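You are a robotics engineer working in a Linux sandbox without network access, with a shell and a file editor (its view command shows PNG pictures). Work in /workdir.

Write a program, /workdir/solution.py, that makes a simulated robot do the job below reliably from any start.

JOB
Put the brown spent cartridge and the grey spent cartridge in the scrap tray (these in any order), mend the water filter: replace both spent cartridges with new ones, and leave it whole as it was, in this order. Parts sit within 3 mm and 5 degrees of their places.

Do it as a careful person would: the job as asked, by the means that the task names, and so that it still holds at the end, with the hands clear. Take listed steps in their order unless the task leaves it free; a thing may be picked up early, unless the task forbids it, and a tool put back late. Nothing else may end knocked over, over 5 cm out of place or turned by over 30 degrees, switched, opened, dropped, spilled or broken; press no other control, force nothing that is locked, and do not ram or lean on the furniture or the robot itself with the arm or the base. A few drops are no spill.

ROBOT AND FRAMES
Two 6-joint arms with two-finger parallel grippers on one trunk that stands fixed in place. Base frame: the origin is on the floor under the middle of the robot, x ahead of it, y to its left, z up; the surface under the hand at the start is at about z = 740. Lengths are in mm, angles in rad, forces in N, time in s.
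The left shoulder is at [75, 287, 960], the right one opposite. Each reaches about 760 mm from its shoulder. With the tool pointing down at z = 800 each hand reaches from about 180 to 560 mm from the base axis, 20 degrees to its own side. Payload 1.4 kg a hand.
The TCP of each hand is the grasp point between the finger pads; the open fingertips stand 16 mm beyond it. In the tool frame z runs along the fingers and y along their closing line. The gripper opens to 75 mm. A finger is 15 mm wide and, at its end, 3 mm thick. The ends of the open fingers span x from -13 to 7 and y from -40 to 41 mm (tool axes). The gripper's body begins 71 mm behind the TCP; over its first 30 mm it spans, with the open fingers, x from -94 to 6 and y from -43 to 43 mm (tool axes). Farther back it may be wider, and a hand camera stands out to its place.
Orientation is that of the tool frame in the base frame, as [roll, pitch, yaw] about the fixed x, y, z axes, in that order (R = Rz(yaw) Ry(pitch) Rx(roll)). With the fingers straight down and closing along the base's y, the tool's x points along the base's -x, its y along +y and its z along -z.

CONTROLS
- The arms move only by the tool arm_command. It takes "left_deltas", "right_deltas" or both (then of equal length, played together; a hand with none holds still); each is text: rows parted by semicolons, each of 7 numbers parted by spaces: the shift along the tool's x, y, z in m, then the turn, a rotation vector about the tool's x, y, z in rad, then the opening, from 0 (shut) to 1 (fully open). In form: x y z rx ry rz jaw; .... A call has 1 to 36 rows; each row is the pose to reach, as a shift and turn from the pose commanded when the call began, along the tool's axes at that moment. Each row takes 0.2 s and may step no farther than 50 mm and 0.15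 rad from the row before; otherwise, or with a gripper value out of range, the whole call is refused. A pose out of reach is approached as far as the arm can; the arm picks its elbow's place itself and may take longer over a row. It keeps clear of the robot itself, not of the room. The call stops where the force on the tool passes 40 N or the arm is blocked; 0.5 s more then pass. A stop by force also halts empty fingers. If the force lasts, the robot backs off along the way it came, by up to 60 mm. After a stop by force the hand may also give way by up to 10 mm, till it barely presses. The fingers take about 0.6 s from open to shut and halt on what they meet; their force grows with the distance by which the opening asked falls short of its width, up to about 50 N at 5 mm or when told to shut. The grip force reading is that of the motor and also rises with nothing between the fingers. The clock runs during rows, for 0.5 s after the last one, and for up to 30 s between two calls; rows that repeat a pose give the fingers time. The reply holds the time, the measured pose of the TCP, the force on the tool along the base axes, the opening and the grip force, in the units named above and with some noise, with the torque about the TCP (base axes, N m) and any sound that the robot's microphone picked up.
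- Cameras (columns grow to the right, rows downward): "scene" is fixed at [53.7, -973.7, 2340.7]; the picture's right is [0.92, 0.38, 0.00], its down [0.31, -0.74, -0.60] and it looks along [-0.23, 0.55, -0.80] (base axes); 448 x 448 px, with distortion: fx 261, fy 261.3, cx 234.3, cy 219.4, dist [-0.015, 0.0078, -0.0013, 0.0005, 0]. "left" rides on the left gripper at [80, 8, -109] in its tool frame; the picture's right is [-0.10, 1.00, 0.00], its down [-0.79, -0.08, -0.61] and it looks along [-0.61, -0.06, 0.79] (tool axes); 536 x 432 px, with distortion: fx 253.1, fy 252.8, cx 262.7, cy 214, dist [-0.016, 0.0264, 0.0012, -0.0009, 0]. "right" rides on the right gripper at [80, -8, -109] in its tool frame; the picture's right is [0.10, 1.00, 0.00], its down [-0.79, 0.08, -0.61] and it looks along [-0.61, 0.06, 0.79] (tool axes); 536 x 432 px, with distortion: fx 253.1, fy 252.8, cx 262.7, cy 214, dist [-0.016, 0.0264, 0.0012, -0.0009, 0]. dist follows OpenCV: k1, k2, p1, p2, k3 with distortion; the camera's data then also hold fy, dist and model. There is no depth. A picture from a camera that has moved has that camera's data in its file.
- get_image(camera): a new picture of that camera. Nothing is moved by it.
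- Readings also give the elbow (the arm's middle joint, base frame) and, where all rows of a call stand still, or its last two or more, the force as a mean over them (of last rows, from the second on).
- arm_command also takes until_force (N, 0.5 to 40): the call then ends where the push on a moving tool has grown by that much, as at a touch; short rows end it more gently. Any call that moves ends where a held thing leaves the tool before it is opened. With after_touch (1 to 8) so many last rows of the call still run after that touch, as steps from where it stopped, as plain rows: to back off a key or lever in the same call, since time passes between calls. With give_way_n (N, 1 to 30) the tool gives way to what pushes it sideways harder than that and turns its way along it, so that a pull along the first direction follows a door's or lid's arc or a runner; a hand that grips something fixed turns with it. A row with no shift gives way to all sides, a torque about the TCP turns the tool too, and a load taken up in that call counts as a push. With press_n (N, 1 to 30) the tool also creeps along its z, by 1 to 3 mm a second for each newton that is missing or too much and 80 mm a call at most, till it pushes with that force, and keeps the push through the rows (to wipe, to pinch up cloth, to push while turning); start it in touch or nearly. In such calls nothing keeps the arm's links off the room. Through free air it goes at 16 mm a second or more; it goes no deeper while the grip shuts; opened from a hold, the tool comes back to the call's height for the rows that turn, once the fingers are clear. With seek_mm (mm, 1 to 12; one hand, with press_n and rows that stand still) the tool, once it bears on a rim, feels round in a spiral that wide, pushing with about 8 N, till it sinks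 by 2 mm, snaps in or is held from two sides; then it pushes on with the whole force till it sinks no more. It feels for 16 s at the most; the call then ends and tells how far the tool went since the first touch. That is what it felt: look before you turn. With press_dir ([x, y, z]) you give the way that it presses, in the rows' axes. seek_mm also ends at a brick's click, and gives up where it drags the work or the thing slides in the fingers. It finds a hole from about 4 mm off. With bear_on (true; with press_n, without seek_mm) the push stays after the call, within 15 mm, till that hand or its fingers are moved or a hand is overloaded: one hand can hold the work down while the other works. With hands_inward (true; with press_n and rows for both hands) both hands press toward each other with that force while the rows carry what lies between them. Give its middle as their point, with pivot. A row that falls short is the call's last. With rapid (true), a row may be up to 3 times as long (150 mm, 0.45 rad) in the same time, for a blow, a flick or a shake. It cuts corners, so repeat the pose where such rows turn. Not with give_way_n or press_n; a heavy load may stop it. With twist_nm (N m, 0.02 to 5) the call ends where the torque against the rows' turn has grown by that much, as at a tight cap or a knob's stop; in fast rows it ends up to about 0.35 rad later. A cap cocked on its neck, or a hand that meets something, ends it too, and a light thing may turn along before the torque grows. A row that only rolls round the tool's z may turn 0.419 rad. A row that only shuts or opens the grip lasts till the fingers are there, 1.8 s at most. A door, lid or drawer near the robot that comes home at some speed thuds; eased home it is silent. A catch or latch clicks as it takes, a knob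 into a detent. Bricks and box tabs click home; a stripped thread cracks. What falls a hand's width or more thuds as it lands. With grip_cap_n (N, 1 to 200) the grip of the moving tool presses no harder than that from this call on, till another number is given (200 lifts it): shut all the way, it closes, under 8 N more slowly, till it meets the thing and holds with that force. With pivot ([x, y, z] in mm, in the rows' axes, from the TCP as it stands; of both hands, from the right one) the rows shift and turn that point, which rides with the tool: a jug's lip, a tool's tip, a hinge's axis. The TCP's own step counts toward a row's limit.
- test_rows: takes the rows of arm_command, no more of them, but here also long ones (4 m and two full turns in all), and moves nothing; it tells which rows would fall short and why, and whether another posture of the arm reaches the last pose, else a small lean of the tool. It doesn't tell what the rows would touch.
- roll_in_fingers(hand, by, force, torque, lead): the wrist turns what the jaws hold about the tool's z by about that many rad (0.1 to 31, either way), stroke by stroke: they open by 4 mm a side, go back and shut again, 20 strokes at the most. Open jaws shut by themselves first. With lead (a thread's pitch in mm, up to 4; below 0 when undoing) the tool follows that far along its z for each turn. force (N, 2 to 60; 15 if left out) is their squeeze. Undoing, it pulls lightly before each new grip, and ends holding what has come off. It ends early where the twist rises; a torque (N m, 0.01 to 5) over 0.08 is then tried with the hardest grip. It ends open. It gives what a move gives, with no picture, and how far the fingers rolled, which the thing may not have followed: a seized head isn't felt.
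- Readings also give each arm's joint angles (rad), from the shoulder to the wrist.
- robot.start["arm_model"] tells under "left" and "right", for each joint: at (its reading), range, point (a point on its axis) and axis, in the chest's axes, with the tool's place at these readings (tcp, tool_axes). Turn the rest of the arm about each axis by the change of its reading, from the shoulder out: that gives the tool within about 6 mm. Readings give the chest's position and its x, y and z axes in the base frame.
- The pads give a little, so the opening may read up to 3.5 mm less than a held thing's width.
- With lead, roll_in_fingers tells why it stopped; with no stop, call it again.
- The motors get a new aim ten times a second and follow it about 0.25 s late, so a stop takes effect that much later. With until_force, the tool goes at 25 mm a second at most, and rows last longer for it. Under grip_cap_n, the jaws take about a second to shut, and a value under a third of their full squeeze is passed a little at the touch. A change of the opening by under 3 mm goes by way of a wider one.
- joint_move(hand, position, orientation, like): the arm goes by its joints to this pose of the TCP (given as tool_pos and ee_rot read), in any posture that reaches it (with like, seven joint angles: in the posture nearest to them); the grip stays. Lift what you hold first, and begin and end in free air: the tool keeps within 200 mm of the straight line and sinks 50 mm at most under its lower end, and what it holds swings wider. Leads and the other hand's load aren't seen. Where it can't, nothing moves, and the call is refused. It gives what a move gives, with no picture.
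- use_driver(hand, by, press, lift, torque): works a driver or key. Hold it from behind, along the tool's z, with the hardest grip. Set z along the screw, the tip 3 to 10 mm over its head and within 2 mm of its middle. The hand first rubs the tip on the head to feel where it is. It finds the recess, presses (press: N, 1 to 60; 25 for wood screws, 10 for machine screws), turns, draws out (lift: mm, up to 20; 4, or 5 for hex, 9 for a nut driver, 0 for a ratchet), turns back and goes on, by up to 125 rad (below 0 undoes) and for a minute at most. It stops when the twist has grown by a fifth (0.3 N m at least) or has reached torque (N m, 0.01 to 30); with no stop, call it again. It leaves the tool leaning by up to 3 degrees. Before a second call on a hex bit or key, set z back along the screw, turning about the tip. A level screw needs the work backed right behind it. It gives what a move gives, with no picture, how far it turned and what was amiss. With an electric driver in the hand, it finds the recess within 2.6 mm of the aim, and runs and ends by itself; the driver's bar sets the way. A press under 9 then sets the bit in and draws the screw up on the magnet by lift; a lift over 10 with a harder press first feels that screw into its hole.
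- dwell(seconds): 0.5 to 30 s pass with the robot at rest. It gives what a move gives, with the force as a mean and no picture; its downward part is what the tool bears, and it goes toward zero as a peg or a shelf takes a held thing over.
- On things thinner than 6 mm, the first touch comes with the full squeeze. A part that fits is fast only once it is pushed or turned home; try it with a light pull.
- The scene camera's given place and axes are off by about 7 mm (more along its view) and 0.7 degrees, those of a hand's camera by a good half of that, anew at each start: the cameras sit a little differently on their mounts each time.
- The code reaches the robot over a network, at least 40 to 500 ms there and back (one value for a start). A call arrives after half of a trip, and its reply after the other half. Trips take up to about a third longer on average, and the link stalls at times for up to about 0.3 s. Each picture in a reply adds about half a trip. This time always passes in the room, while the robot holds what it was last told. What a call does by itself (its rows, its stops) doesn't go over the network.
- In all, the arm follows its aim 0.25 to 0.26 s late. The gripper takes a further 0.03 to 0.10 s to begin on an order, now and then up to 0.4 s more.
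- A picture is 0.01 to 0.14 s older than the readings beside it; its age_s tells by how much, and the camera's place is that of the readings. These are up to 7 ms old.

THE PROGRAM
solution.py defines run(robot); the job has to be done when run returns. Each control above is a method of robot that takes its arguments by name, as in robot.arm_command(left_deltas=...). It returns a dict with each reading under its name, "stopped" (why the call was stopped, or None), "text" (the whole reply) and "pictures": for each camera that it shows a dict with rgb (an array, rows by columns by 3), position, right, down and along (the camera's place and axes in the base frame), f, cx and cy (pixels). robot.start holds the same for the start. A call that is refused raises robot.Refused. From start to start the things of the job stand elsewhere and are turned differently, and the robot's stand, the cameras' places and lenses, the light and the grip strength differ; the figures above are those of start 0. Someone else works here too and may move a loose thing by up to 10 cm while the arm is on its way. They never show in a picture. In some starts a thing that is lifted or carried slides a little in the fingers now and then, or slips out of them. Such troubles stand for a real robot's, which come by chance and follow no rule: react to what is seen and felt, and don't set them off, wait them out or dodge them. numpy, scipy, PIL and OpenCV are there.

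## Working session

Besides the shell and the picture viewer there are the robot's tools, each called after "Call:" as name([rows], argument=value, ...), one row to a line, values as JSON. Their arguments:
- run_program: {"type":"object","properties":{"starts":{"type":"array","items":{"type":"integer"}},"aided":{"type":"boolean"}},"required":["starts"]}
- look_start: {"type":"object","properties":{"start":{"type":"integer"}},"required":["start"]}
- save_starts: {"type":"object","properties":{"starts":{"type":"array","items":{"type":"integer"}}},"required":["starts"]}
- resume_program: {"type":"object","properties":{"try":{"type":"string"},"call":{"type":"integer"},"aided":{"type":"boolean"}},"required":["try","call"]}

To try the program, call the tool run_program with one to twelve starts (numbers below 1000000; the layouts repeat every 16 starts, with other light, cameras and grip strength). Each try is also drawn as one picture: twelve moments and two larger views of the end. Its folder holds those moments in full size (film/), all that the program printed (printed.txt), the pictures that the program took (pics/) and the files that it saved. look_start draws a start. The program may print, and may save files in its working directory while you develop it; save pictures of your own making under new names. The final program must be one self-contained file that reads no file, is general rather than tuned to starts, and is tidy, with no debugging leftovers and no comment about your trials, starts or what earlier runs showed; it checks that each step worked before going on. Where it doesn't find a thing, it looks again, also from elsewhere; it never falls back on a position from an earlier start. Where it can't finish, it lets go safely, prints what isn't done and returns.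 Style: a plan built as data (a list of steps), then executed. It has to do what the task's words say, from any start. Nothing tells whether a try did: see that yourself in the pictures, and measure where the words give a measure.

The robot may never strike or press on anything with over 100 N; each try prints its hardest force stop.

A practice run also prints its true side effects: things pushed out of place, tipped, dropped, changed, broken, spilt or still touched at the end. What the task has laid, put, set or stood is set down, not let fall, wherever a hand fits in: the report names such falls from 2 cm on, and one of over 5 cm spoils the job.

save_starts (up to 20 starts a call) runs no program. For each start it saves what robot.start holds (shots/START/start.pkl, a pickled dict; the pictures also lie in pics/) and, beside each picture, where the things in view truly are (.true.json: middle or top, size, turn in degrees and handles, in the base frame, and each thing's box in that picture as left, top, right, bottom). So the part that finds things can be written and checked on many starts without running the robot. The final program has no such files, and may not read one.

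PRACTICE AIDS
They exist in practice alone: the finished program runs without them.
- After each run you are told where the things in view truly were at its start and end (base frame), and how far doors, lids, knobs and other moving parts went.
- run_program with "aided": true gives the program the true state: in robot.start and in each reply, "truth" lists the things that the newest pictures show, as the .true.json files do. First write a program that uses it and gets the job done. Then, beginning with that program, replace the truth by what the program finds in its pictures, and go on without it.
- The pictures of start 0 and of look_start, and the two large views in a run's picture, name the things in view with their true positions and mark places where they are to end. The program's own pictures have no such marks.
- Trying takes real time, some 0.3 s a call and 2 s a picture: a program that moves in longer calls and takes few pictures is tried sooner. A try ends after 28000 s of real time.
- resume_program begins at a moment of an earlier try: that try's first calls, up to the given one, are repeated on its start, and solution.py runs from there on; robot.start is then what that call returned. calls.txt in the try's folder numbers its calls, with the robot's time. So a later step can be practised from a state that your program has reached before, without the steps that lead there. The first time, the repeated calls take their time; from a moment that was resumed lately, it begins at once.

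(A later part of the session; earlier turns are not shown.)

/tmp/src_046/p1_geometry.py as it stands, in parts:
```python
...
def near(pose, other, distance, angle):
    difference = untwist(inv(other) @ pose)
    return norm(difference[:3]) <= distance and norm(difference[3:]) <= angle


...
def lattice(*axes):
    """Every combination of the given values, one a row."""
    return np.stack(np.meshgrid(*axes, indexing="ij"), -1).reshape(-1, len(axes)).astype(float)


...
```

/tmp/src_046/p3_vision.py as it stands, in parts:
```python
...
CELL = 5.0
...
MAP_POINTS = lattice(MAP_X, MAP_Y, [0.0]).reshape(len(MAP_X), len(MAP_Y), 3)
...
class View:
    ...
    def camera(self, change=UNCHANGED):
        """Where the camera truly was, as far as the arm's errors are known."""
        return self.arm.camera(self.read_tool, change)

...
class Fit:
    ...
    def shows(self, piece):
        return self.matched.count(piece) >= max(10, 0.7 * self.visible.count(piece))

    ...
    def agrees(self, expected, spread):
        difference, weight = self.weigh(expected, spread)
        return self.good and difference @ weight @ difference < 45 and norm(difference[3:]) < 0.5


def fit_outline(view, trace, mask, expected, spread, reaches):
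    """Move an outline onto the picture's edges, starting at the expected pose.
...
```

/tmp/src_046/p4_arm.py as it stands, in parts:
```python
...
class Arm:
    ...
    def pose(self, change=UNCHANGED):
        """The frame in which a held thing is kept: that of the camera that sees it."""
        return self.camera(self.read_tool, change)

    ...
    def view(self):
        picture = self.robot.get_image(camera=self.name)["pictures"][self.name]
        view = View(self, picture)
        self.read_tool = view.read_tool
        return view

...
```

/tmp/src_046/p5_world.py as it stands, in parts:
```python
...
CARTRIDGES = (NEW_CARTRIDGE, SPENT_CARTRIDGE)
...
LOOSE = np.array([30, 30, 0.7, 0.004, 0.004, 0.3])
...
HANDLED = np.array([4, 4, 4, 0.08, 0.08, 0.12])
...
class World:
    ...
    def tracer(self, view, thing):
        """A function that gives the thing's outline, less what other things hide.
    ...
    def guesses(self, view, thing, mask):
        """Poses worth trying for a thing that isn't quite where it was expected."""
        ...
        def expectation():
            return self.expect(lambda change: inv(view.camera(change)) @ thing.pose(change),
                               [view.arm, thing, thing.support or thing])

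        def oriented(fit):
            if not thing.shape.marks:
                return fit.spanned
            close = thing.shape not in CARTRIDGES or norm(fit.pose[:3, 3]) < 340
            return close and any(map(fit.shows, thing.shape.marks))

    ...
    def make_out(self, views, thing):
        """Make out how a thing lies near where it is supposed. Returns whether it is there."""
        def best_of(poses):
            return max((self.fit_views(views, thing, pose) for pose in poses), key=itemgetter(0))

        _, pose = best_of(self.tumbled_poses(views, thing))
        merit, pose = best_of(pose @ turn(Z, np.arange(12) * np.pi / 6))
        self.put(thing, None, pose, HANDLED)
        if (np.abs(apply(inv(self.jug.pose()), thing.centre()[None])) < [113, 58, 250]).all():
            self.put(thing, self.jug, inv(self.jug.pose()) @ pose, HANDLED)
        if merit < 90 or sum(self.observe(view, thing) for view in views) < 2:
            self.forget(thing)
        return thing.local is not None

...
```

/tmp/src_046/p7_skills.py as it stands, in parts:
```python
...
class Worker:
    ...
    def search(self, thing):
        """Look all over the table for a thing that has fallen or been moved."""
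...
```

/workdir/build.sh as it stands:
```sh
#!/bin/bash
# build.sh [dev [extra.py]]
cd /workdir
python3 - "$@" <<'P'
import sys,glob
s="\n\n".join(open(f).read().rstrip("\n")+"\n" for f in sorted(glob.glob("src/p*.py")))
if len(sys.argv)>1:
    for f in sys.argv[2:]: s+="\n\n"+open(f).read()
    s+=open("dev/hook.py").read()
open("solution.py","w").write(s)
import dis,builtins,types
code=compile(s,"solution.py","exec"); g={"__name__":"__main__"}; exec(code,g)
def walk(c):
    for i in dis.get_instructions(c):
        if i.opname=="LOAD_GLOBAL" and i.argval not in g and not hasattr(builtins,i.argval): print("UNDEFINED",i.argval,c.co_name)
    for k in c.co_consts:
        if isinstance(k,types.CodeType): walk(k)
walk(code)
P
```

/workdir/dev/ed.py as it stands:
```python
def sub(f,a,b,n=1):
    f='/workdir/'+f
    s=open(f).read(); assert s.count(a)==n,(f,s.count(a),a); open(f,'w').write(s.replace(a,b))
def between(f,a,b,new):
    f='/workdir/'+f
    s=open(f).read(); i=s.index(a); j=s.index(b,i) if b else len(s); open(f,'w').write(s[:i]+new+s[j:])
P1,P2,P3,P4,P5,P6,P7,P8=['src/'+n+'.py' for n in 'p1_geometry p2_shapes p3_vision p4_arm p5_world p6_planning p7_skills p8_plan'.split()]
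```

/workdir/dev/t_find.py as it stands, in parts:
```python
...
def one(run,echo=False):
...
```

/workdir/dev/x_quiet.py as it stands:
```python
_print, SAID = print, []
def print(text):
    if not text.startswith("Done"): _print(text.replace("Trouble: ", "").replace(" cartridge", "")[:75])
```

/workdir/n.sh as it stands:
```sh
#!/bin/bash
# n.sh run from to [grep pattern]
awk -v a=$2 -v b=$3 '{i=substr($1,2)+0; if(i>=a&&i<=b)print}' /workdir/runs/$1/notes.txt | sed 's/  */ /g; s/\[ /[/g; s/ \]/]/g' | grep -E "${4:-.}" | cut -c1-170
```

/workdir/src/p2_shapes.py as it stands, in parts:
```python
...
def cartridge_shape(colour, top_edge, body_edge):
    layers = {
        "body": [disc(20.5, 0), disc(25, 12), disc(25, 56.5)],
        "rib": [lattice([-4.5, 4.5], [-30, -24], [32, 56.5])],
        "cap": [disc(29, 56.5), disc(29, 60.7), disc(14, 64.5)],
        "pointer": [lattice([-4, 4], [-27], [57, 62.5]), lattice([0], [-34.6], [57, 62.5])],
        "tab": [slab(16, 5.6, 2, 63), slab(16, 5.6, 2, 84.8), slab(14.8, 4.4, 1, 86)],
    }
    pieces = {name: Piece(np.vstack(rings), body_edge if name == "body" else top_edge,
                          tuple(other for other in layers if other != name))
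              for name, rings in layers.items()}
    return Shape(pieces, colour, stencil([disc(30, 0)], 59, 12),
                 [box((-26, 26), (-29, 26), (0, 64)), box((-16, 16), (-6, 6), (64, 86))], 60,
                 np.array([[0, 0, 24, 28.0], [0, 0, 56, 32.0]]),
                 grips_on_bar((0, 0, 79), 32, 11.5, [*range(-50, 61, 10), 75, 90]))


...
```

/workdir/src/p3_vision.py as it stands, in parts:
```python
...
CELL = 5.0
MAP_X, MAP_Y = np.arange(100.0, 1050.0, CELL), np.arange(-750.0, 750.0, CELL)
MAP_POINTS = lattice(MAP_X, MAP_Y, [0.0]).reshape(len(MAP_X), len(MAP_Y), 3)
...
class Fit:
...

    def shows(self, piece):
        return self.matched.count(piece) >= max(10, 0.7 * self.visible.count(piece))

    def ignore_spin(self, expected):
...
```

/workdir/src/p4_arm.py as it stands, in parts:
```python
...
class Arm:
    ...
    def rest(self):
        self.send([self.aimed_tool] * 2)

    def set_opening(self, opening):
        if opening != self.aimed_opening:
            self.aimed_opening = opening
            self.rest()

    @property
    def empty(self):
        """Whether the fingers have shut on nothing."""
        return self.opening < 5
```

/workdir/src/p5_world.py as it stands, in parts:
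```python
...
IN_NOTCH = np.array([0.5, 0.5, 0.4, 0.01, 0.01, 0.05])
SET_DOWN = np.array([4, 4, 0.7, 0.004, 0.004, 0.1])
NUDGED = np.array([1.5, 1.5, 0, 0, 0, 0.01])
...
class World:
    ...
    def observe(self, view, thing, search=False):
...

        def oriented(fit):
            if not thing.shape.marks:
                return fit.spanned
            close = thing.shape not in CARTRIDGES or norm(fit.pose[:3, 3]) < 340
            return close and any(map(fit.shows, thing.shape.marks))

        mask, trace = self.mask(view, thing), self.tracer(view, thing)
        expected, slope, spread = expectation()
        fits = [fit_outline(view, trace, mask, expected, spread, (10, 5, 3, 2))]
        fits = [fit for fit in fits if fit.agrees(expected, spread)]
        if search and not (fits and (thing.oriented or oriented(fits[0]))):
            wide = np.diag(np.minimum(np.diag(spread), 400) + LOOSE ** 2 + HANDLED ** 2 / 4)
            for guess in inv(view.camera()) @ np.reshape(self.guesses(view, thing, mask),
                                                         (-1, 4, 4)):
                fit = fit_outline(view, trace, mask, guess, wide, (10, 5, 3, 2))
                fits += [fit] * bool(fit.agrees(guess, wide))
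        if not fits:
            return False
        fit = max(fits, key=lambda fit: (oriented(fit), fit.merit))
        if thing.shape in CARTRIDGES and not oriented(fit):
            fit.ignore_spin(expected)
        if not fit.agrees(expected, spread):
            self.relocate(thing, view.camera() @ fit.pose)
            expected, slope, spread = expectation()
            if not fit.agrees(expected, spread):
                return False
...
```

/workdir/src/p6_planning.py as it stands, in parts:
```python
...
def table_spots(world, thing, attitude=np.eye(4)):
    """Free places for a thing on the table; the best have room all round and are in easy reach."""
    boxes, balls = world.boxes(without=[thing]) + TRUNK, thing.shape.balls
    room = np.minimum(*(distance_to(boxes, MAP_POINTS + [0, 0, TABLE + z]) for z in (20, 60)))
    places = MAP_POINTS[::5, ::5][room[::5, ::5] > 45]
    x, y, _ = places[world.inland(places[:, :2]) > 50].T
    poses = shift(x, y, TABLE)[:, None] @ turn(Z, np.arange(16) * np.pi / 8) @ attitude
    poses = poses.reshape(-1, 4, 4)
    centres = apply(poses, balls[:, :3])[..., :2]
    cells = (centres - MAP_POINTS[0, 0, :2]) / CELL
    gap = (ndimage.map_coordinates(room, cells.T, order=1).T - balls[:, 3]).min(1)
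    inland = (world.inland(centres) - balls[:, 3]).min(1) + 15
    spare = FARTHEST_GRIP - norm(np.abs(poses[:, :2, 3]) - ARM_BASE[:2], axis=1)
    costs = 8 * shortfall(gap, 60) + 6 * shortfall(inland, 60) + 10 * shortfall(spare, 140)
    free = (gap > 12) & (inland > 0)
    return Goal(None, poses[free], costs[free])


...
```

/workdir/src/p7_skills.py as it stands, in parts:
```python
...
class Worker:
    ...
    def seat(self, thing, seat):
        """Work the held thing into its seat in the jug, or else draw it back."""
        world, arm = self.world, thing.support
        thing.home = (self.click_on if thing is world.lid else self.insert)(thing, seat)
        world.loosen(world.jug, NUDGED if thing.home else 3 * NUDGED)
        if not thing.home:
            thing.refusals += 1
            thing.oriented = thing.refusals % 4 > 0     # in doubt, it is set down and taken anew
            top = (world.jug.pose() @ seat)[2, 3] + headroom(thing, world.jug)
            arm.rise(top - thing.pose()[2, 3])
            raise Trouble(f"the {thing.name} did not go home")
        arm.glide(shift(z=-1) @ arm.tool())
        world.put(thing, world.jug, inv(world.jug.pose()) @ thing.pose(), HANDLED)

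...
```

```bash
cd /workdir/dev && cat > /tmp/e.py <<'E'
from ed import *
sub(P2,'lattice([-4.5, 4.5], [-30, -24], [32, 56.5])','lattice([-3, 3], [-31, -25], [27.5, 56.5])')
sub(P2,'[lattice([-4, 4], [-27], [57, 62.5]), lattice([0], [-34.6], [57, 62.5])]','[lattice([-3.3, 3.3], [-26.5], [56.5, 62.5]), lattice([0], [-34], [56.5, 62.5])]')
sub(P3,'''    def shows(self, piece):
        return self.matched.count(piece) >= max(10, 0.7 * self.visible.count(piece))
''','''    def shows(self, pieces):
        matched, visible = (sum(map(points.count, pieces)) for points in (self.matched, self.visible))
        return matched >= max(10, 0.7 * visible)
'''.replace('''        matched, visible = (sum(map(points.count, pieces)) for points in (self.matched, self.visible))
        return matched >= max(10, 0.7 * visible)
''','''        visible = sum(map(self.visible.count, pieces))
        return sum(map(self.matched.count, pieces)) >= max(10, 0.7 * visible)
'''))
sub(P3,'''    @property
    def merit(self):
''','''    @property
    def complete(self):
        return len(self.matched) > 0.8 * len(self.visible)

    @property
    def merit(self):
''')
between(P5,'''        def oriented(fit):
''','''        if not fits:
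            return False''','''        def oriented(fit):
            if thing.shape in CARTRIDGES and not (fit.complete and norm(fit.pose[:3, 3]) < 340):
                return False
            return fit.shows(thing.shape.marks) if thing.shape.marks else fit.spanned

        mask, trace = self.mask(view, thing), self.tracer(view, thing)
        expected, slope, spread = expectation()
        fit = fit_outline(view, trace, mask, expected, spread, (10, 5, 3, 2))
        fits = [fit] if fit.agrees(expected, spread) else []
        if search and not (fits and (oriented(fit) or thing.oriented and fit.complete)):
            wide = np.diag(np.minimum(np.diag(spread), 400) + LOOSE ** 2 + HANDLED ** 2 / 4)
            for guess in (inv(view.camera()) @ pose for pose in self.guesses(view, thing, mask)):
                fit = fit_outline(view, trace, mask, guess, wide, (10, 5, 3, 2))
                turned = thing.shape not in CARTRIDGES and not near(guess, expected, np.inf, 0.8)
                if fit.agrees(guess, wide) and (oriented(fit) or not turned):
                    fits.append(fit)
''')
sub(P5,'''SET_DOWN = ''','''PRESSED_IN = np.array([4, 4, 4, 0.025, 0.025, 0.06])
SET_DOWN = ''')
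sub(P7,'''inv(world.jug.pose()) @ thing.pose(), HANDLED)''','''inv(world.jug.pose()) @ thing.pose(), PRESSED_IN)''')
E
PYTHONPATH=. python3 /tmp/e.py; cat t_all.py; cat t_case.py; ls cases | wc -l
```

```text
"""make_out on all cases of a kind; caches solved poses"""
from snap import *
import time,multiprocessing as mp
G=build(echo=False); exec(os.environ.get('X',''),G)
def one(f):
    w,vs,th,tr=restore(G,pickle.load(open(f,'rb')))
    if sys.argv[1] not in th.name or not tr: return
    c=np.array(tr['centre']); d=np.linalg.norm(th.centre()-c)
    if (d>80)!=bool(os.environ.get('FALSE')): return
    del G['NOTES'][:];ok=w.make_out(vs,th); m=max(int(n.split()[2]) for n in G['NOTES'] if 'fitv' in n)
    if ok and d<=80: pickle.dump((th.support and th.support.name,th.local,th.oriented),open(f.replace('make_out','solved'),'wb'))
    bad=ok and (abs(np.degrees(G['lean'](th.pose()))-tr['tilt'])>8 or np.linalg.norm((th.pose()@[*G['TRUE_NAME'][th.shape][1],1])[:3]-c)>30)
    return f"{f[16:-4].replace('start','')}:{m}{'' if ok else ' NO'}{' BAD' if bad else ''}"
if __name__=='__main__':
    with mp.Pool(2) as p: print('  '.join(r for r in p.map(one,sorted(glob.glob('cases/make_out_*')),1) if r))
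from snap import *
import time
G=build(echo=False);G.update(eval(os.environ.get('P','{}')));out=[]
for f in sum((sorted(glob.glob('cases/'+a)) for a in sys.argv[1:]),[]):
    w,vs,th,tr=restore(G,pickle.load(open(f,'rb')));t0=time.time();c=np.array(tr['centre']) if tr else np.zeros(3)
    if 'patches' in f:
        print(f[6:-4],th.name[:11],c,[int(np.linalg.norm(p-c)) for p in G['islice'](w.patches(vs,th),5)],'%.0fs'%(time.time()-t0))
    else:
        d=np.linalg.norm(th.centre()-c)
        if d>80 and not os.environ.get('ALL'): continue
        p=th.centre();del G['NOTES'][:];ok=w.make_out(vs,th)
        print(f[6:-4],th.name[:11],'off %.0f'%d,ok,sorted([int(n.split()[2]) for n in G['NOTES'] if 'fitv' in n])[::-1][:5],tr and (tr['tilt'],tr['yaw']),ok and ((th.pose()@[*G['TRUE_NAME'][th.shape][1],1])[:3]-c,round(np.degrees(G['lean'](th.pose()))),round(np.degrees(G['heading'](th.pose()))),th.oriented),'%.0fs'%(time.time()-t0))
        if os.environ.get('SHOW') or not ok:
          for ev in (0,1):
            for v in (vs*2)[:4]:
                im=draw(G,w,v,things=[th])[::-1,::-1] if ok else v.rgb.clip(0,255).astype(np.uint8)[...,::-1]
                if ev: im=np.dstack([127+127*v.evidence(th.shape.colour)*w.mask(v,th)]*3).astype(np.uint8)
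                u=v.project((np.linalg.inv(v.camera())@[*p,1])[:3]);k=2 if th is w.lid else 1
                out.append(cv2.resize(cv2.getRectSubPix(np.ascontiguousarray(im),(170*k,170*k),tuple(u.astype(float))),(170,170))[::-1,::-1])
if out: mont(out,8)
291
```

```bash
cd /workdir/dev && export OMP_NUM_THREADS=1; ls cases/make_out_* | wc -l; (python3 t_all.py cartridge > /tmp/a.txt 2>&1; FALSE=1 python3 t_all.py cartridge > /tmp/b.txt 2>&1 ; echo done > /tmp/c.txt) ; sed 's/[0-9]*_[0-9]*_[0-9]*:\([0-9]*\)  /\1 /g' /tmp/a.txt; echo; cat /tmp/b.txt | sed 's/[0-9]*_[0-9]*_[0-9]*:\([0-9]*\) NO /\1/g'
```

```text
136
Still running in the background as job /tmp/bash_jobs.1000/ca7580ab0ec2 (pid 11582).
```

```bash
cat /tmp/bash_jobs.1000/ca7580ab0ec2/stdout
```

```text
136
260 256 240 33_17_164:0 NO  335 304 237 178 316 360 169 174 185 298 286 295 250 295 164 282 155 257 268 268 258 248 153 179 266 35_9_552:39 NO  236 161 278 267 264 40_15_144:49 NO  194 303 323 204 241 260 266 329 262 245 41_14_115:0 NO  160 159 254 287 149 159 286 42_49_316:0 NO  133 292 244 266 322 387 196 42_56_100:273

18 0 0 0 0 13 71 8 0 20 0 0 14 18 39 0 0 0 66 80 9 0 0 0 0 0 0 0 0 0 44 0 65 0 0 0 0 0 32 0 0 0 0 0 17 0 11 19 0 0 0 0 0 42_49_334:0 NO
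```

```bash
cd /workdir && sed -i 's/if merit < 90 or/if merit < 100 or/' src/p5_world.py && awk 'length>100{print FILENAME": "FNR": "length}' src/*.py; ./build.sh dev dev/x_quiet.py; cat > dev/audit.py <<'E'
"""audit.py RUNPREFIX: near misses in the notes of aided runs"""
import re,sys,glob
for f in sorted(sum((glob.glob(f'/workdir/runs/{p}*/notes.txt') for p in sys.argv[1:]),[])):
    out=[];L=open(f).read().split('\n');seen=set();looks=0;loc=None
    for l in L:
        m=re.match(r'\[(\d+)\] +see \w (\d+)/(\d+) d(\d+) x(\d+) o(\d) (.*?) +\[.*lean ([\d.]+) \| err \[(.*)\] (\S+) tilt (\S+)',l)
        if m:
            i,a,b,d,x,o,n,le,e,ye,t=m.groups();e=list(map(float,e.split()));k=None
            if (o=='1' or n=='tray') and abs(float(ye))>5 and float(t)<20: k=f'yaw{float(ye):.0f}'
            if abs(float(le)-float(t))>4.5: k=f'lean{le}/{t}'
            if abs(e[2])>6 and float(t)<20: k=f'z{e[2]}'
            if k and (n,k[0]) not in seen: seen.add((n,k[0]));out.append(f'[{i}]{n}:{k}')
    picks=sum('PICK' in l for l in L);locs=[int(l[1:].split(']')[0]) for l in L if re.search('LOCATE |PICK|PLACE|SEARCH|glide|stroke|cpu',l)]
    K=[l for l in L if re.search('LOCATE |PICK|PLACE|SEARCH|glide|stroke|cpu',l)]
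    out+=[f'long{l.replace(" LOCATE ","")[:16]}+{b-a}' for l,a,b in zip(K,locs,locs[1:]) if 'LOCATE ' in l and b-a>8]
    print(f.split('/')[-2].replace('_start',':'),'picks',picks,K[-1].split()[-1]+'s',*out)
E
python3 dev/audit.py 046
```

```text
046:74 picks 7 53s
046:78 picks 11 147s [255]second new:z7.5 [261]second new:yaw12 long[332]jug+9
046:79 picks 7 50s long[182]jug+9
046:80 picks 6 53s long[93]first new ca+13
046:82 picks 8 60s long[199]jug+9
046:83 picks 11 78s [171]tray:yaw90 [187]second new:lean7.1/0 [259]second new:z-27.7 long[126]second new +9 long[314]jug+9
046:84 picks 6 52s long[90]first new ca+9 long[127]second new +9 long[181]jug+9
046:85 picks 8 95s [146]second new:yaw18 [157]second new:lean16.8/2 long[137]second new +9 long[166]second new +12 long[260]jug+9 long[297]jug+9
046:86 picks 7 47s long[180]jug+9
046:87 picks 7 59s long[187]jug+9
046:88 picks 8 60s
046:89 picks 11 128s long[313]jug+9
```

Call:
run_program(starts=[83,85,90,91,92,93,94,95,96,97,98,99], aided=true)

```text
start 83: the program ran to its end; ended at 457 s after 217 calls; force stops 0; side effects: none; picture: runs/047_start83/film.png
truly, at the start (base frame, mm): scrap tray top [449.0, 223.0, 744.0], turned -45.0 degrees; filter jug middle [473.0, -58.0, 811.0], turned -40.0 degrees; new cartridge middle [698.0, -92.0, 783.0], turned 38.0 degrees; new cartridge middle [539.0, 74.0, 783.0], turned -100.0 degrees; jug lid middle [454.0, -42.0, 894.0], turned -40.0 degrees; scrap tray middle [449.0, 223.0, 755.0], turned -45.0 degrees
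truly, at the end (base frame, mm): spent cartridge middle [509.0, 235.0, 787.0], turned -90.0 degrees; spent cartridge middle [436.0, 163.0, 787.0], turned -60.0 degrees; filter jug middle [474.0, -59.0, 811.0], turned -40.0 degrees; jug lid middle [455.0, -44.0, 894.0], turned -40.0 degrees

start 85: the program ran to its end; ended at 415 s after 212 calls; force stops 0; side effects: none; picture: runs/047_start85/film.png
truly, at the start (base frame, mm): spent cartridge middle [414.0, -17.0, 828.0], turned -49.0 degrees; scrap tray top [378.0, 223.0, 744.0], turned -45.0 degrees; filter jug middle [453.0, -57.0, 811.0], turned -49.0 degrees; new cartridge middle [512.0, 116.0, 783.0], turned 103.0 degrees; new cartridge middle [673.0, -160.0, 783.0], turned -29.0 degrees; jug lid middle [437.0, -39.0, 894.0], turned -49.0 degrees; scrap tray middle [378.0, 223.0, 755.0], turned -45.0 degrees; leaflet middle [657.0, 284.0, 873.0], turned -52.0 degrees
truly, at the end (base frame, mm): spent cartridge middle [433.0, 237.0, 787.0], turned -105.0 degrees; spent cartridge middle [361.0, 161.0, 787.0], turned -60.0 degrees; filter jug middle [456.0, -57.0, 811.0], turned -50.0 degrees; jug lid middle [440.0, -39.0, 894.0], turned -50.0 degrees; scrap tray middle [378.0, 223.0, 755.0], turned -45.0 degrees

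start 90: the program ran to its end; ended at 411 s after 209 calls; force stops 0; side effects: none; picture: runs/047_start90/film.png
truly, at the start (base frame, mm): spent cartridge middle [483.0, 79.0, 828.0], turned -144.0 degrees; scrap tray top [718.0, 117.0, 744.0], turned -135.0 degrees; spent cartridge middle [411.0, 26.0, 828.0], turned -144.0 degrees; filter jug middle [439.0, 43.0, 811.0], turned -144.0 degrees; new cartridge middle [598.0, -13.0, 783.0], turned 108.0 degrees; new cartridge middle [360.0, -339.0, 783.0], turned -77.0 degrees; jug lid middle [459.0, 58.0, 894.0], turned -144.0 degrees
truly, at the end (base frame, mm): spent cartridge middle [699.0, 177.0, 787.0], turned -120.0 degrees; scrap tray top [718.0, 117.0, 744.0], turned -135.0 degrees; spent cartridge middle [686.0, 107.0, 787.0], turned 135.0 degrees; filter jug middle [439.0, 43.0, 811.0], turned -144.0 degrees; new cartridge middle [483.0, 79.0, 828.0], turned -144.0 degrees; new cartridge middle [410.0, 25.0, 828.0], turned -144.0 degrees; jug lid middle [459.0, 57.0, 894.0], turned -144.0 degrees
the second new has moved

start 91: the program ran to its end; ended at 409 s after 193 calls; force stops 0; side effects: none; picture: runs/047_start91/film.png
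truly, at the start (base frame, mm): scrap tray top [308.0, 364.0, 744.0], turned -45.0 degrees; spent cartridge middle [423.0, -20.0, 828.0], turned -52.0 degrees; filter jug middle [405.0, 8.0, 811.0], turned -52.0 degrees; new cartridge middle [649.0, -81.0, 783.0], turned -72.0 degrees; new cartridge middle [583.0, 86.0, 783.0], turned -109.0 degrees; jug lid middle [390.0, 27.0, 894.0], turned -52.0 degrees; scrap tray middle [308.0, 364.0, 755.0], turned -45.0 degrees
truly, at the end (base frame, mm): spent cartridge middle [364.0, 376.0, 787.0], turned -89.0 degrees; spent cartridge middle [291.0, 303.0, 787.0], turned -89.0 degrees; filter jug middle [405.0, 7.0, 811.0], turned -52.0 degrees; jug lid middle [390.0, 27.0, 894.0], turned -52.0 degrees; scrap tray middle [308.0, 364.0, 755.0], turned -45.0 degrees
the lid has moved

start 92: the program ran to its end; ended at 414 s after 221 calls; force stops 0; side effects: none; picture: runs/047_start92/film.png
truly, at the start (base frame, mm): spent cartridge middle [440.0, -181.0, 828.0], turned -89.0 degrees; scrap tray top [575.0, 240.0, 744.0], turned -90.0 degrees; filter jug middle [443.0, -237.0, 811.0], turned -89.0 degrees; new cartridge middle [627.0, 77.0, 783.0], turned 176.0 degrees; new cartridge middle [542.0, -34.0, 783.0], turned -89.0 degrees; jug lid middle [443.0, -213.0, 894.0], turned -89.0 degrees
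truly, at the end (base frame, mm): spent cartridge middle [521.0, 274.0, 787.0], turned -76.0 degrees; scrap tray top [575.0, 240.0, 744.0], turned -90.0 degrees; spent cartridge middle [553.0, 201.0, 787.0], turned -45.0 degrees; filter jug middle [443.0, -238.0, 811.0], turned -89.0 degrees; new cartridge middle [440.0, -271.0, 828.0], turned -89.0 degrees; new cartridge middle [439.0, -181.0, 828.0], turned -89.0 degrees; jug lid middle [442.0, -213.0, 894.0], turned -89.0 degrees
the second new has moved
the lid did not go home

start 93: the program ran to its end; ended at 421 s after 203 calls; force stops 0; side effects: none; picture: runs/047_start93/film.png
truly, at the start (base frame, mm): scrap tray top [308.0, 294.0, 744.0], turned -45.0 degrees; filter jug middle [412.0, -32.0, 811.0], turned -19.0 degrees; new cartridge middle [464.0, 173.0, 783.0], turned 33.0 degrees; new cartridge middle [714.0, -30.0, 783.0], turned -120.0 degrees; jug lid middle [389.0, -23.0, 894.0], turned -19.0 degrees; scrap tray middle [308.0, 294.0, 755.0], turned -45.0 degrees; leaflet middle [657.0, 269.0, 873.0], turned -43.0 degrees
truly, at the end (base frame, mm): spent cartridge middle [366.0, 306.0, 787.0], turned -90.0 degrees; spent cartridge middle [294.0, 232.0, 787.0], turned -105.0 degrees; filter jug middle [413.0, -31.0, 811.0], turned -19.0 degrees; new cartridge middle [358.0, -15.0, 828.0], turned -20.0 degrees; new cartridge middle [443.0, -45.0, 828.0], turned -19.0 degrees; jug lid middle [389.0, -23.0, 894.0], turned -19.0 degrees; scrap tray middle [308.0, 293.0, 755.0], turned -45.0 degrees

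start 94: the program ran to its end; ended at 469 s after 212 calls; force stops 0; side effects: none; picture: runs/047_start94/film.png
truly, at the start (base frame, mm): scrap tray top [308.0, 294.0, 744.0], turned -45.0 degrees; filter jug middle [444.0, -88.0, 811.0], turned -61.0 degrees; new cartridge middle [252.0, 60.0, 783.0], turned 163.0 degrees; new cartridge middle [698.0, -163.0, 783.0], turned -2.0 degrees; jug lid middle [432.0, -66.0, 894.0], turned -61.0 degrees; scrap tray middle [308.0, 294.0, 755.0], turned -45.0 degrees
truly, at the end (base frame, mm): spent cartridge middle [367.0, 307.0, 787.0], turned -91.0 degrees; spent cartridge middle [296.0, 231.0, 787.0], turned -29.0 degrees; filter jug middle [445.0, -88.0, 811.0], turned -61.0 degrees; jug lid middle [433.0, -67.0, 894.0], turned -61.0 degrees; scrap tray middle [308.0, 293.0, 755.0], turned -45.0 degrees
the lid has moved

start 95: the program ran to its end; ended at 409 s after 200 calls; force stops 0; side effects: none; picture: runs/047_start95/film.png
truly, at the start (base frame, mm): spent cartridge middle [401.0, -52.0, 828.0], turned -52.0 degrees; scrap tray top [308.0, 293.0, 744.0], turned -45.0 degrees; spent cartridge middle [456.0, -124.0, 828.0], turned -52.0 degrees; filter jug middle [438.0, -96.0, 811.0], turned -52.0 degrees; new cartridge middle [280.0, 74.0, 783.0], turned -110.0 degrees; new cartridge middle [620.0, -61.0, 783.0], turned 42.0 degrees; jug lid middle [423.0, -76.0, 894.0], turned -52.0 degrees; scrap tray middle [308.0, 293.0, 755.0], turned -45.0 degrees; leaflet middle [670.0, 232.0, 873.0], turned -46.0 degrees
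truly, at the end (base frame, mm): spent cartridge middle [366.0, 305.0, 787.0], turned -90.0 degrees; spent cartridge middle [299.0, 240.0, 787.0], turned 60.0 degrees; filter jug middle [438.0, -96.0, 811.0], turned -52.0 degrees; jug lid middle [423.0, -76.0, 894.0], turned -52.0 degrees; scrap tray middle [308.0, 293.0, 755.0], turned -45.0 degrees

start 96: the program ran to its end; ended at 471 s after 224 calls; force stops 0; side effects: none; picture: runs/047_start96/film.png
truly, at the start (base frame, mm): scrap tray top [308.0, 293.0, 744.0], turned -45.0 degrees; filter jug middle [438.0, -61.0, 811.0], turned -69.0 degrees; new cartridge middle [732.0, -81.0, 783.0], turned -53.0 degrees; new cartridge middle [617.0, 26.0, 783.0], turned -83.0 degrees; jug lid middle [430.0, -38.0, 894.0], turned -69.0 degrees; scrap tray middle [308.0, 293.0, 755.0], turned -45.0 degrees
truly, at the end (base frame, mm): spent cartridge middle [365.0, 307.0, 787.0], turned -91.0 degrees; spent cartridge middle [293.0, 232.0, 787.0], turned -30.0 degrees; filter jug middle [439.0, -61.0, 811.0], turned -69.0 degrees; jug lid middle [430.0, -38.0, 894.0], turned -69.0 degrees; scrap tray middle [308.0, 293.0, 755.0], turned -45.0 degrees

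start 97: the program ran to its end; ended at 511 s after 267 calls; force stops 0; side effects: none; picture: runs/047_start97/film.png
truly, at the start (base frame, mm): scrap tray top [718.0, 46.0, 744.0], turned -135.0 degrees; filter jug middle [416.0, 40.0, 811.0], turned -131.0 degrees; new cartridge middle [482.0, -89.0, 783.0], turned -77.0 degrees; new cartridge middle [446.0, -238.0, 783.0], turned 112.0 degrees; jug lid middle [432.0, 59.0, 894.0], turned -131.0 degrees
truly, at the end (base frame, mm): spent cartridge middle [651.0, 62.0, 787.0], turned -135.0 degrees; scrap tray top [718.0, 46.0, 744.0], turned -135.0 degrees; spent cartridge middle [701.0, 12.0, 787.0], turned -151.0 degrees; filter jug middle [416.0, 40.0, 811.0], turned -131.0 degrees; new cartridge middle [393.0, 17.0, 828.0], turned -130.0 degrees; new cartridge middle [451.0, 85.0, 828.0], turned -131.0 degrees; jug lid middle [432.0, 59.0, 894.0], turned -131.0 degrees
stopped in row 8 (right hand): the held thing left the tool; the commanded 
the lid had to be searched for

start 98: the program ran to its end; ended at 450 s after 195 calls; force stops 0; side effects: none; picture: runs/047_start98/film.png
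truly, at the start (base frame, mm): scrap tray top [308.0, 294.0, 744.0], turned -45.0 degrees; filter jug middle [429.0, 22.0, 811.0], turned -37.0 degrees; new cartridge middle [476.0, 187.0, 783.0], turned 168.0 degrees; new cartridge middle [633.0, -109.0, 783.0], turned 23.0 degrees; jug lid middle [409.0, 37.0, 894.0], turned -37.0 degrees; scrap tray middle [308.0, 294.0, 755.0], turned -45.0 degrees
truly, at the end (base frame, mm): spent cartridge middle [367.0, 309.0, 787.0], turned -106.0 degrees; scrap tray top [308.0, 293.0, 744.0], turned -45.0 degrees; spent cartridge middle [293.0, 236.0, 787.0], turned -106.0 degrees; filter jug middle [429.0, 22.0, 811.0], turned -37.0 degrees; new cartridge middle [382.0, 53.0, 828.0], turned -37.0 degrees; new cartridge middle [454.0, 0.0, 828.0], turned -36.0 degrees; jug lid middle [409.0, 37.0, 894.0], turned -37.0 degrees; scrap tray middle [308.0, 293.0, 755.0], turned -45.0 degrees

start 99: the program ran to its end; ended at 404 s after 211 calls; force stops 0; side effects: none; picture: runs/047_start99/film.png
truly, at the start (base frame, mm): spent cartridge middle [427.0, -24.0, 828.0], turned -40.0 degrees; scrap tray top [449.0, 223.0, 744.0], turned -45.0 degrees; filter jug middle [473.0, -58.0, 811.0], turned -40.0 degrees; new cartridge middle [698.0, -92.0, 783.0], turned 38.0 degrees; new cartridge middle [539.0, 74.0, 783.0], turned -100.0 degrees; jug lid middle [454.0, -42.0, 894.0], turned -40.0 degrees; scrap tray middle [449.0, 223.0, 755.0], turned -45.0 degrees
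truly, at the end (base frame, mm): spent cartridge middle [509.0, 234.0, 787.0], turned -90.0 degrees; spent cartridge middle [435.0, 162.0, 787.0], turned -75.0 degrees; filter jug middle [473.0, -59.0, 811.0], turned -40.0 degrees; jug lid middle [454.0, -43.0, 894.0], turned -40.0 degrees
```

```bash
cd /workdir && cp -r src /tmp/src_047; python3 dev/audit.py 047; for r in 90 92 91 94; do n=$(grep -m1 "has moved" runs/047_start$r/notes.txt | sed 's/\[\([0-9]*\)\].*/\1/'); p=$([ $r = 90 -o $r = 92 ] && echo second || echo " lid"); echo $r; ./n.sh 047_start$r $((n-14)) $((n+1)) "$p" | grep -v NO | tail -6 | cut -c1-115; done
```

```text
047:83 picks 7 51s long[193]jug+9
047:85 picks 7 49s long[188]jug+9
047:90 picks 8 49s long[186]jug+9
047:91 picks 7 41s long[173]jug+9
047:92 picks 8 46s long[185]jug+9
047:93 picks 7 47s long[183]jug+9
047:94 picks 8 48s long[189]jug+9
047:95 picks 7 44s
047:96 picks 8 50s long[203]jug+9
047:97 picks 8 81s long[244]jug+9
047:98 picks 7 47s
047:99 picks 7 47s long[188]jug+9
90
[144] see r 91/91 d293 x1 o1 second new [363.3 -332.7 783.1] -75.9 lean 0.1 | err [3.3 6.3 0.1] 1.1 tilt 0
[144] PICK right second new cartridge w12 tilt 20 head -0 t=282.0
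[147] RELOCATED second new [305.7 -321.8 783.1] -73.7 lean 0.1 | err [1.7 5.2 0.1] 1.3 tilt 0
[147] see r 66/67 d260 x2 o1 second new [305.7 -321.9 783.3] -74.4 lean 0.1 | err [1.7 5.1 0.3] 0.6 tilt 0
[147] TROUBLE the second new cartridge has moved
[147] LOCATE second new cartridge
92
[139] see l 129/130 d195 x2 o1 second new [380.2 -0. 783.3] 111.1 lean 0.1 | err [14.2 -15. 0.3] -1.9 tilt 0
[139] PICK right second new cartridge w12 tilt 10 head 180 t=251.5
[143] RELOCATED second new [417.3 66. 783.3] 111.2 lean 0.1 | err [15.3 -9. 0.3] -1.8 tilt 0
[143] see r 45/45 d283 x0 o1 second new [417.5 66.4 783.4] 111.8 lean 0.1 | err [15.5 -8.6 0.4] -1.2 tilt 0
[143] TROUBLE the second new cartridge has moved
[143] LOCATE second new cartridge
91
[156] LOCATE lid
[158] RELOCATED lid [131.4 573.9 759.7] 45.8 lean 0.1 | err [-5.6 -4.1 1.7] -1.2 tilt 0
[158] see l 154/170 d294 x4 o0 lid [131.7 574.1 760.1] 45.9 lean 0.1 | err [-5.3 -3.9 2.1] -1.1 tilt 0
[160] see l 226/254 d314 x4 o1 lid [133. 574.1 760.2] 45.9 lean 0.1 | err [-4. -3.9 2.2] -1.1 tilt 0
[160] TROUBLE the lid has moved
[160] LOCATE lid
94
[171] PICK left lid w18 tilt 30 head 180 t=374.5
[174] LOCATE lid
[176] RELOCATED lid [562.7 96.1 757.5] -44.7 lean 0.4 | err [-5.3 8.1 -0.5] 1.3 tilt 0
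[176] see l 197/225 d343 x1 o1 lid [562.8 96. 757.3] -44.7 lean 0.4 | err [-5.2 8. -0.7] 1.3 tilt 0
[176] TROUBLE the lid has moved
[176] LOCATE lid
```

```bash
cd /workdir/dev && cat > t_edges.py <<'E'
from t_find import *
import os
for r in sys.argv[1:]:
    with contextlib.redirect_stdout(io.StringIO()): G,w,vs=one(os.path.basename(r))
    E=w.table_edges;c=w.jug.pose()[:2,3];print(r[-2:],'%.0f'%np.degrees(np.arctan2(E[0,1],E[0,0])),*(E[:,2]-E[:,:2]@c).round().astype(int),flush=True)
E
export OMP_NUM_THREADS=1; run(){ (python3 t_edges.py ../runs/047_* > /tmp/a.txt & python3 t_edges.py ../runs/046_start8[46789] ../runs/045_start{69,70,71,72,73,75,76} > /tmp/b.txt; wait); cat /tmp/a.txt /tmp/b.txt > $1; }; run /tmp/old.txt; cat > /tmp/e.py <<'E'
from ed import *
sub(P3,'np.arange(100.0, 1050.0, CELL), np.arange(-750.0, 750.0, CELL)','np.arange(-50.0, 1050.0, CELL), np.arange(-850.0, 850.0, CELL)')
sub(P6,'''    places = MAP_POINTS[::5, ::5][room[::5, ::5] > 45]
''','''    inner = np.s_[40:-40:5, 40:-40:5]   # a thing that is moved from there stays on the map
    places = MAP_POINTS[inner][room[inner] > 45]
''')
E
PYTHONPATH=. python3 /tmp/e.py; run /tmp/new.txt; paste /tmp/old.txt /tmp/new.txt
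```

```text
Still running in the background as job /tmp/bash_jobs.1000/9e38cd3fd1fc (pid 12208).
```

```bash
cat /tmp/bash_jobs.1000/9e38cd3fd1fc/stdout /tmp/bash_jobs.1000/9e38cd3fd1fc/stderr
```

```text
83 -135 113 541 555 415	83 -135 113 541 555 415
85 -136 154 576 598 373	85 -136 154 576 598 373
90 136 154 569 699 403	90 136 154 569 699 403
91 -137 112 649 553 430	91 -137 112 649 553 430
92 179 160 798 407 389	92 179 160 798 407 389
93 -136 124 634 571 399	93 -136 124 634 571 399
94 -134 127 694 513 395	94 -134 127 694 513 395
95 -134 112 694 473 394	95 -134 112 694 473 394
96 -136 148 671 536 390	96 -136 148 671 536 390
97 135 82 538 555 433	97 135 82 538 555 433
98 -135 184 603 591 356	98 -135 184 603 591 356
99 -136 108 543 553 415	99 -136 108 543 553 415
84 -134 111 682 501 374	84 -134 111 682 501 374
86 -135 108 731 407 453	86 -135 108 731 407 453
87 -133 121 738 464 440	87 -133 121 738 464 440
88 -137 119 704 434 440	88 -137 119 704 434 440
89 -136 94 674 406 369	89 -136 94 674 406 369
69 -136 153 577 596 373	69 -136 153 577 596 373
70 -135 108 730 407 454	70 -135 108 730 407 454
71 -133 121 737 464 440	71 -133 121 737 464 440
72 -137 114 706 432 441	72 -137 114 706 432 441
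73 -136 100 673 406 369	73 -136 100 673 406 369
75 -137 112 648 554 429	75 -137 112 648 554 429
76 178 160 799 407 391	76 179 160 798 408 391
```

```bash
cd /workdir && ./build.sh dev dev/x_quiet.py
```

```text
(no output)
```

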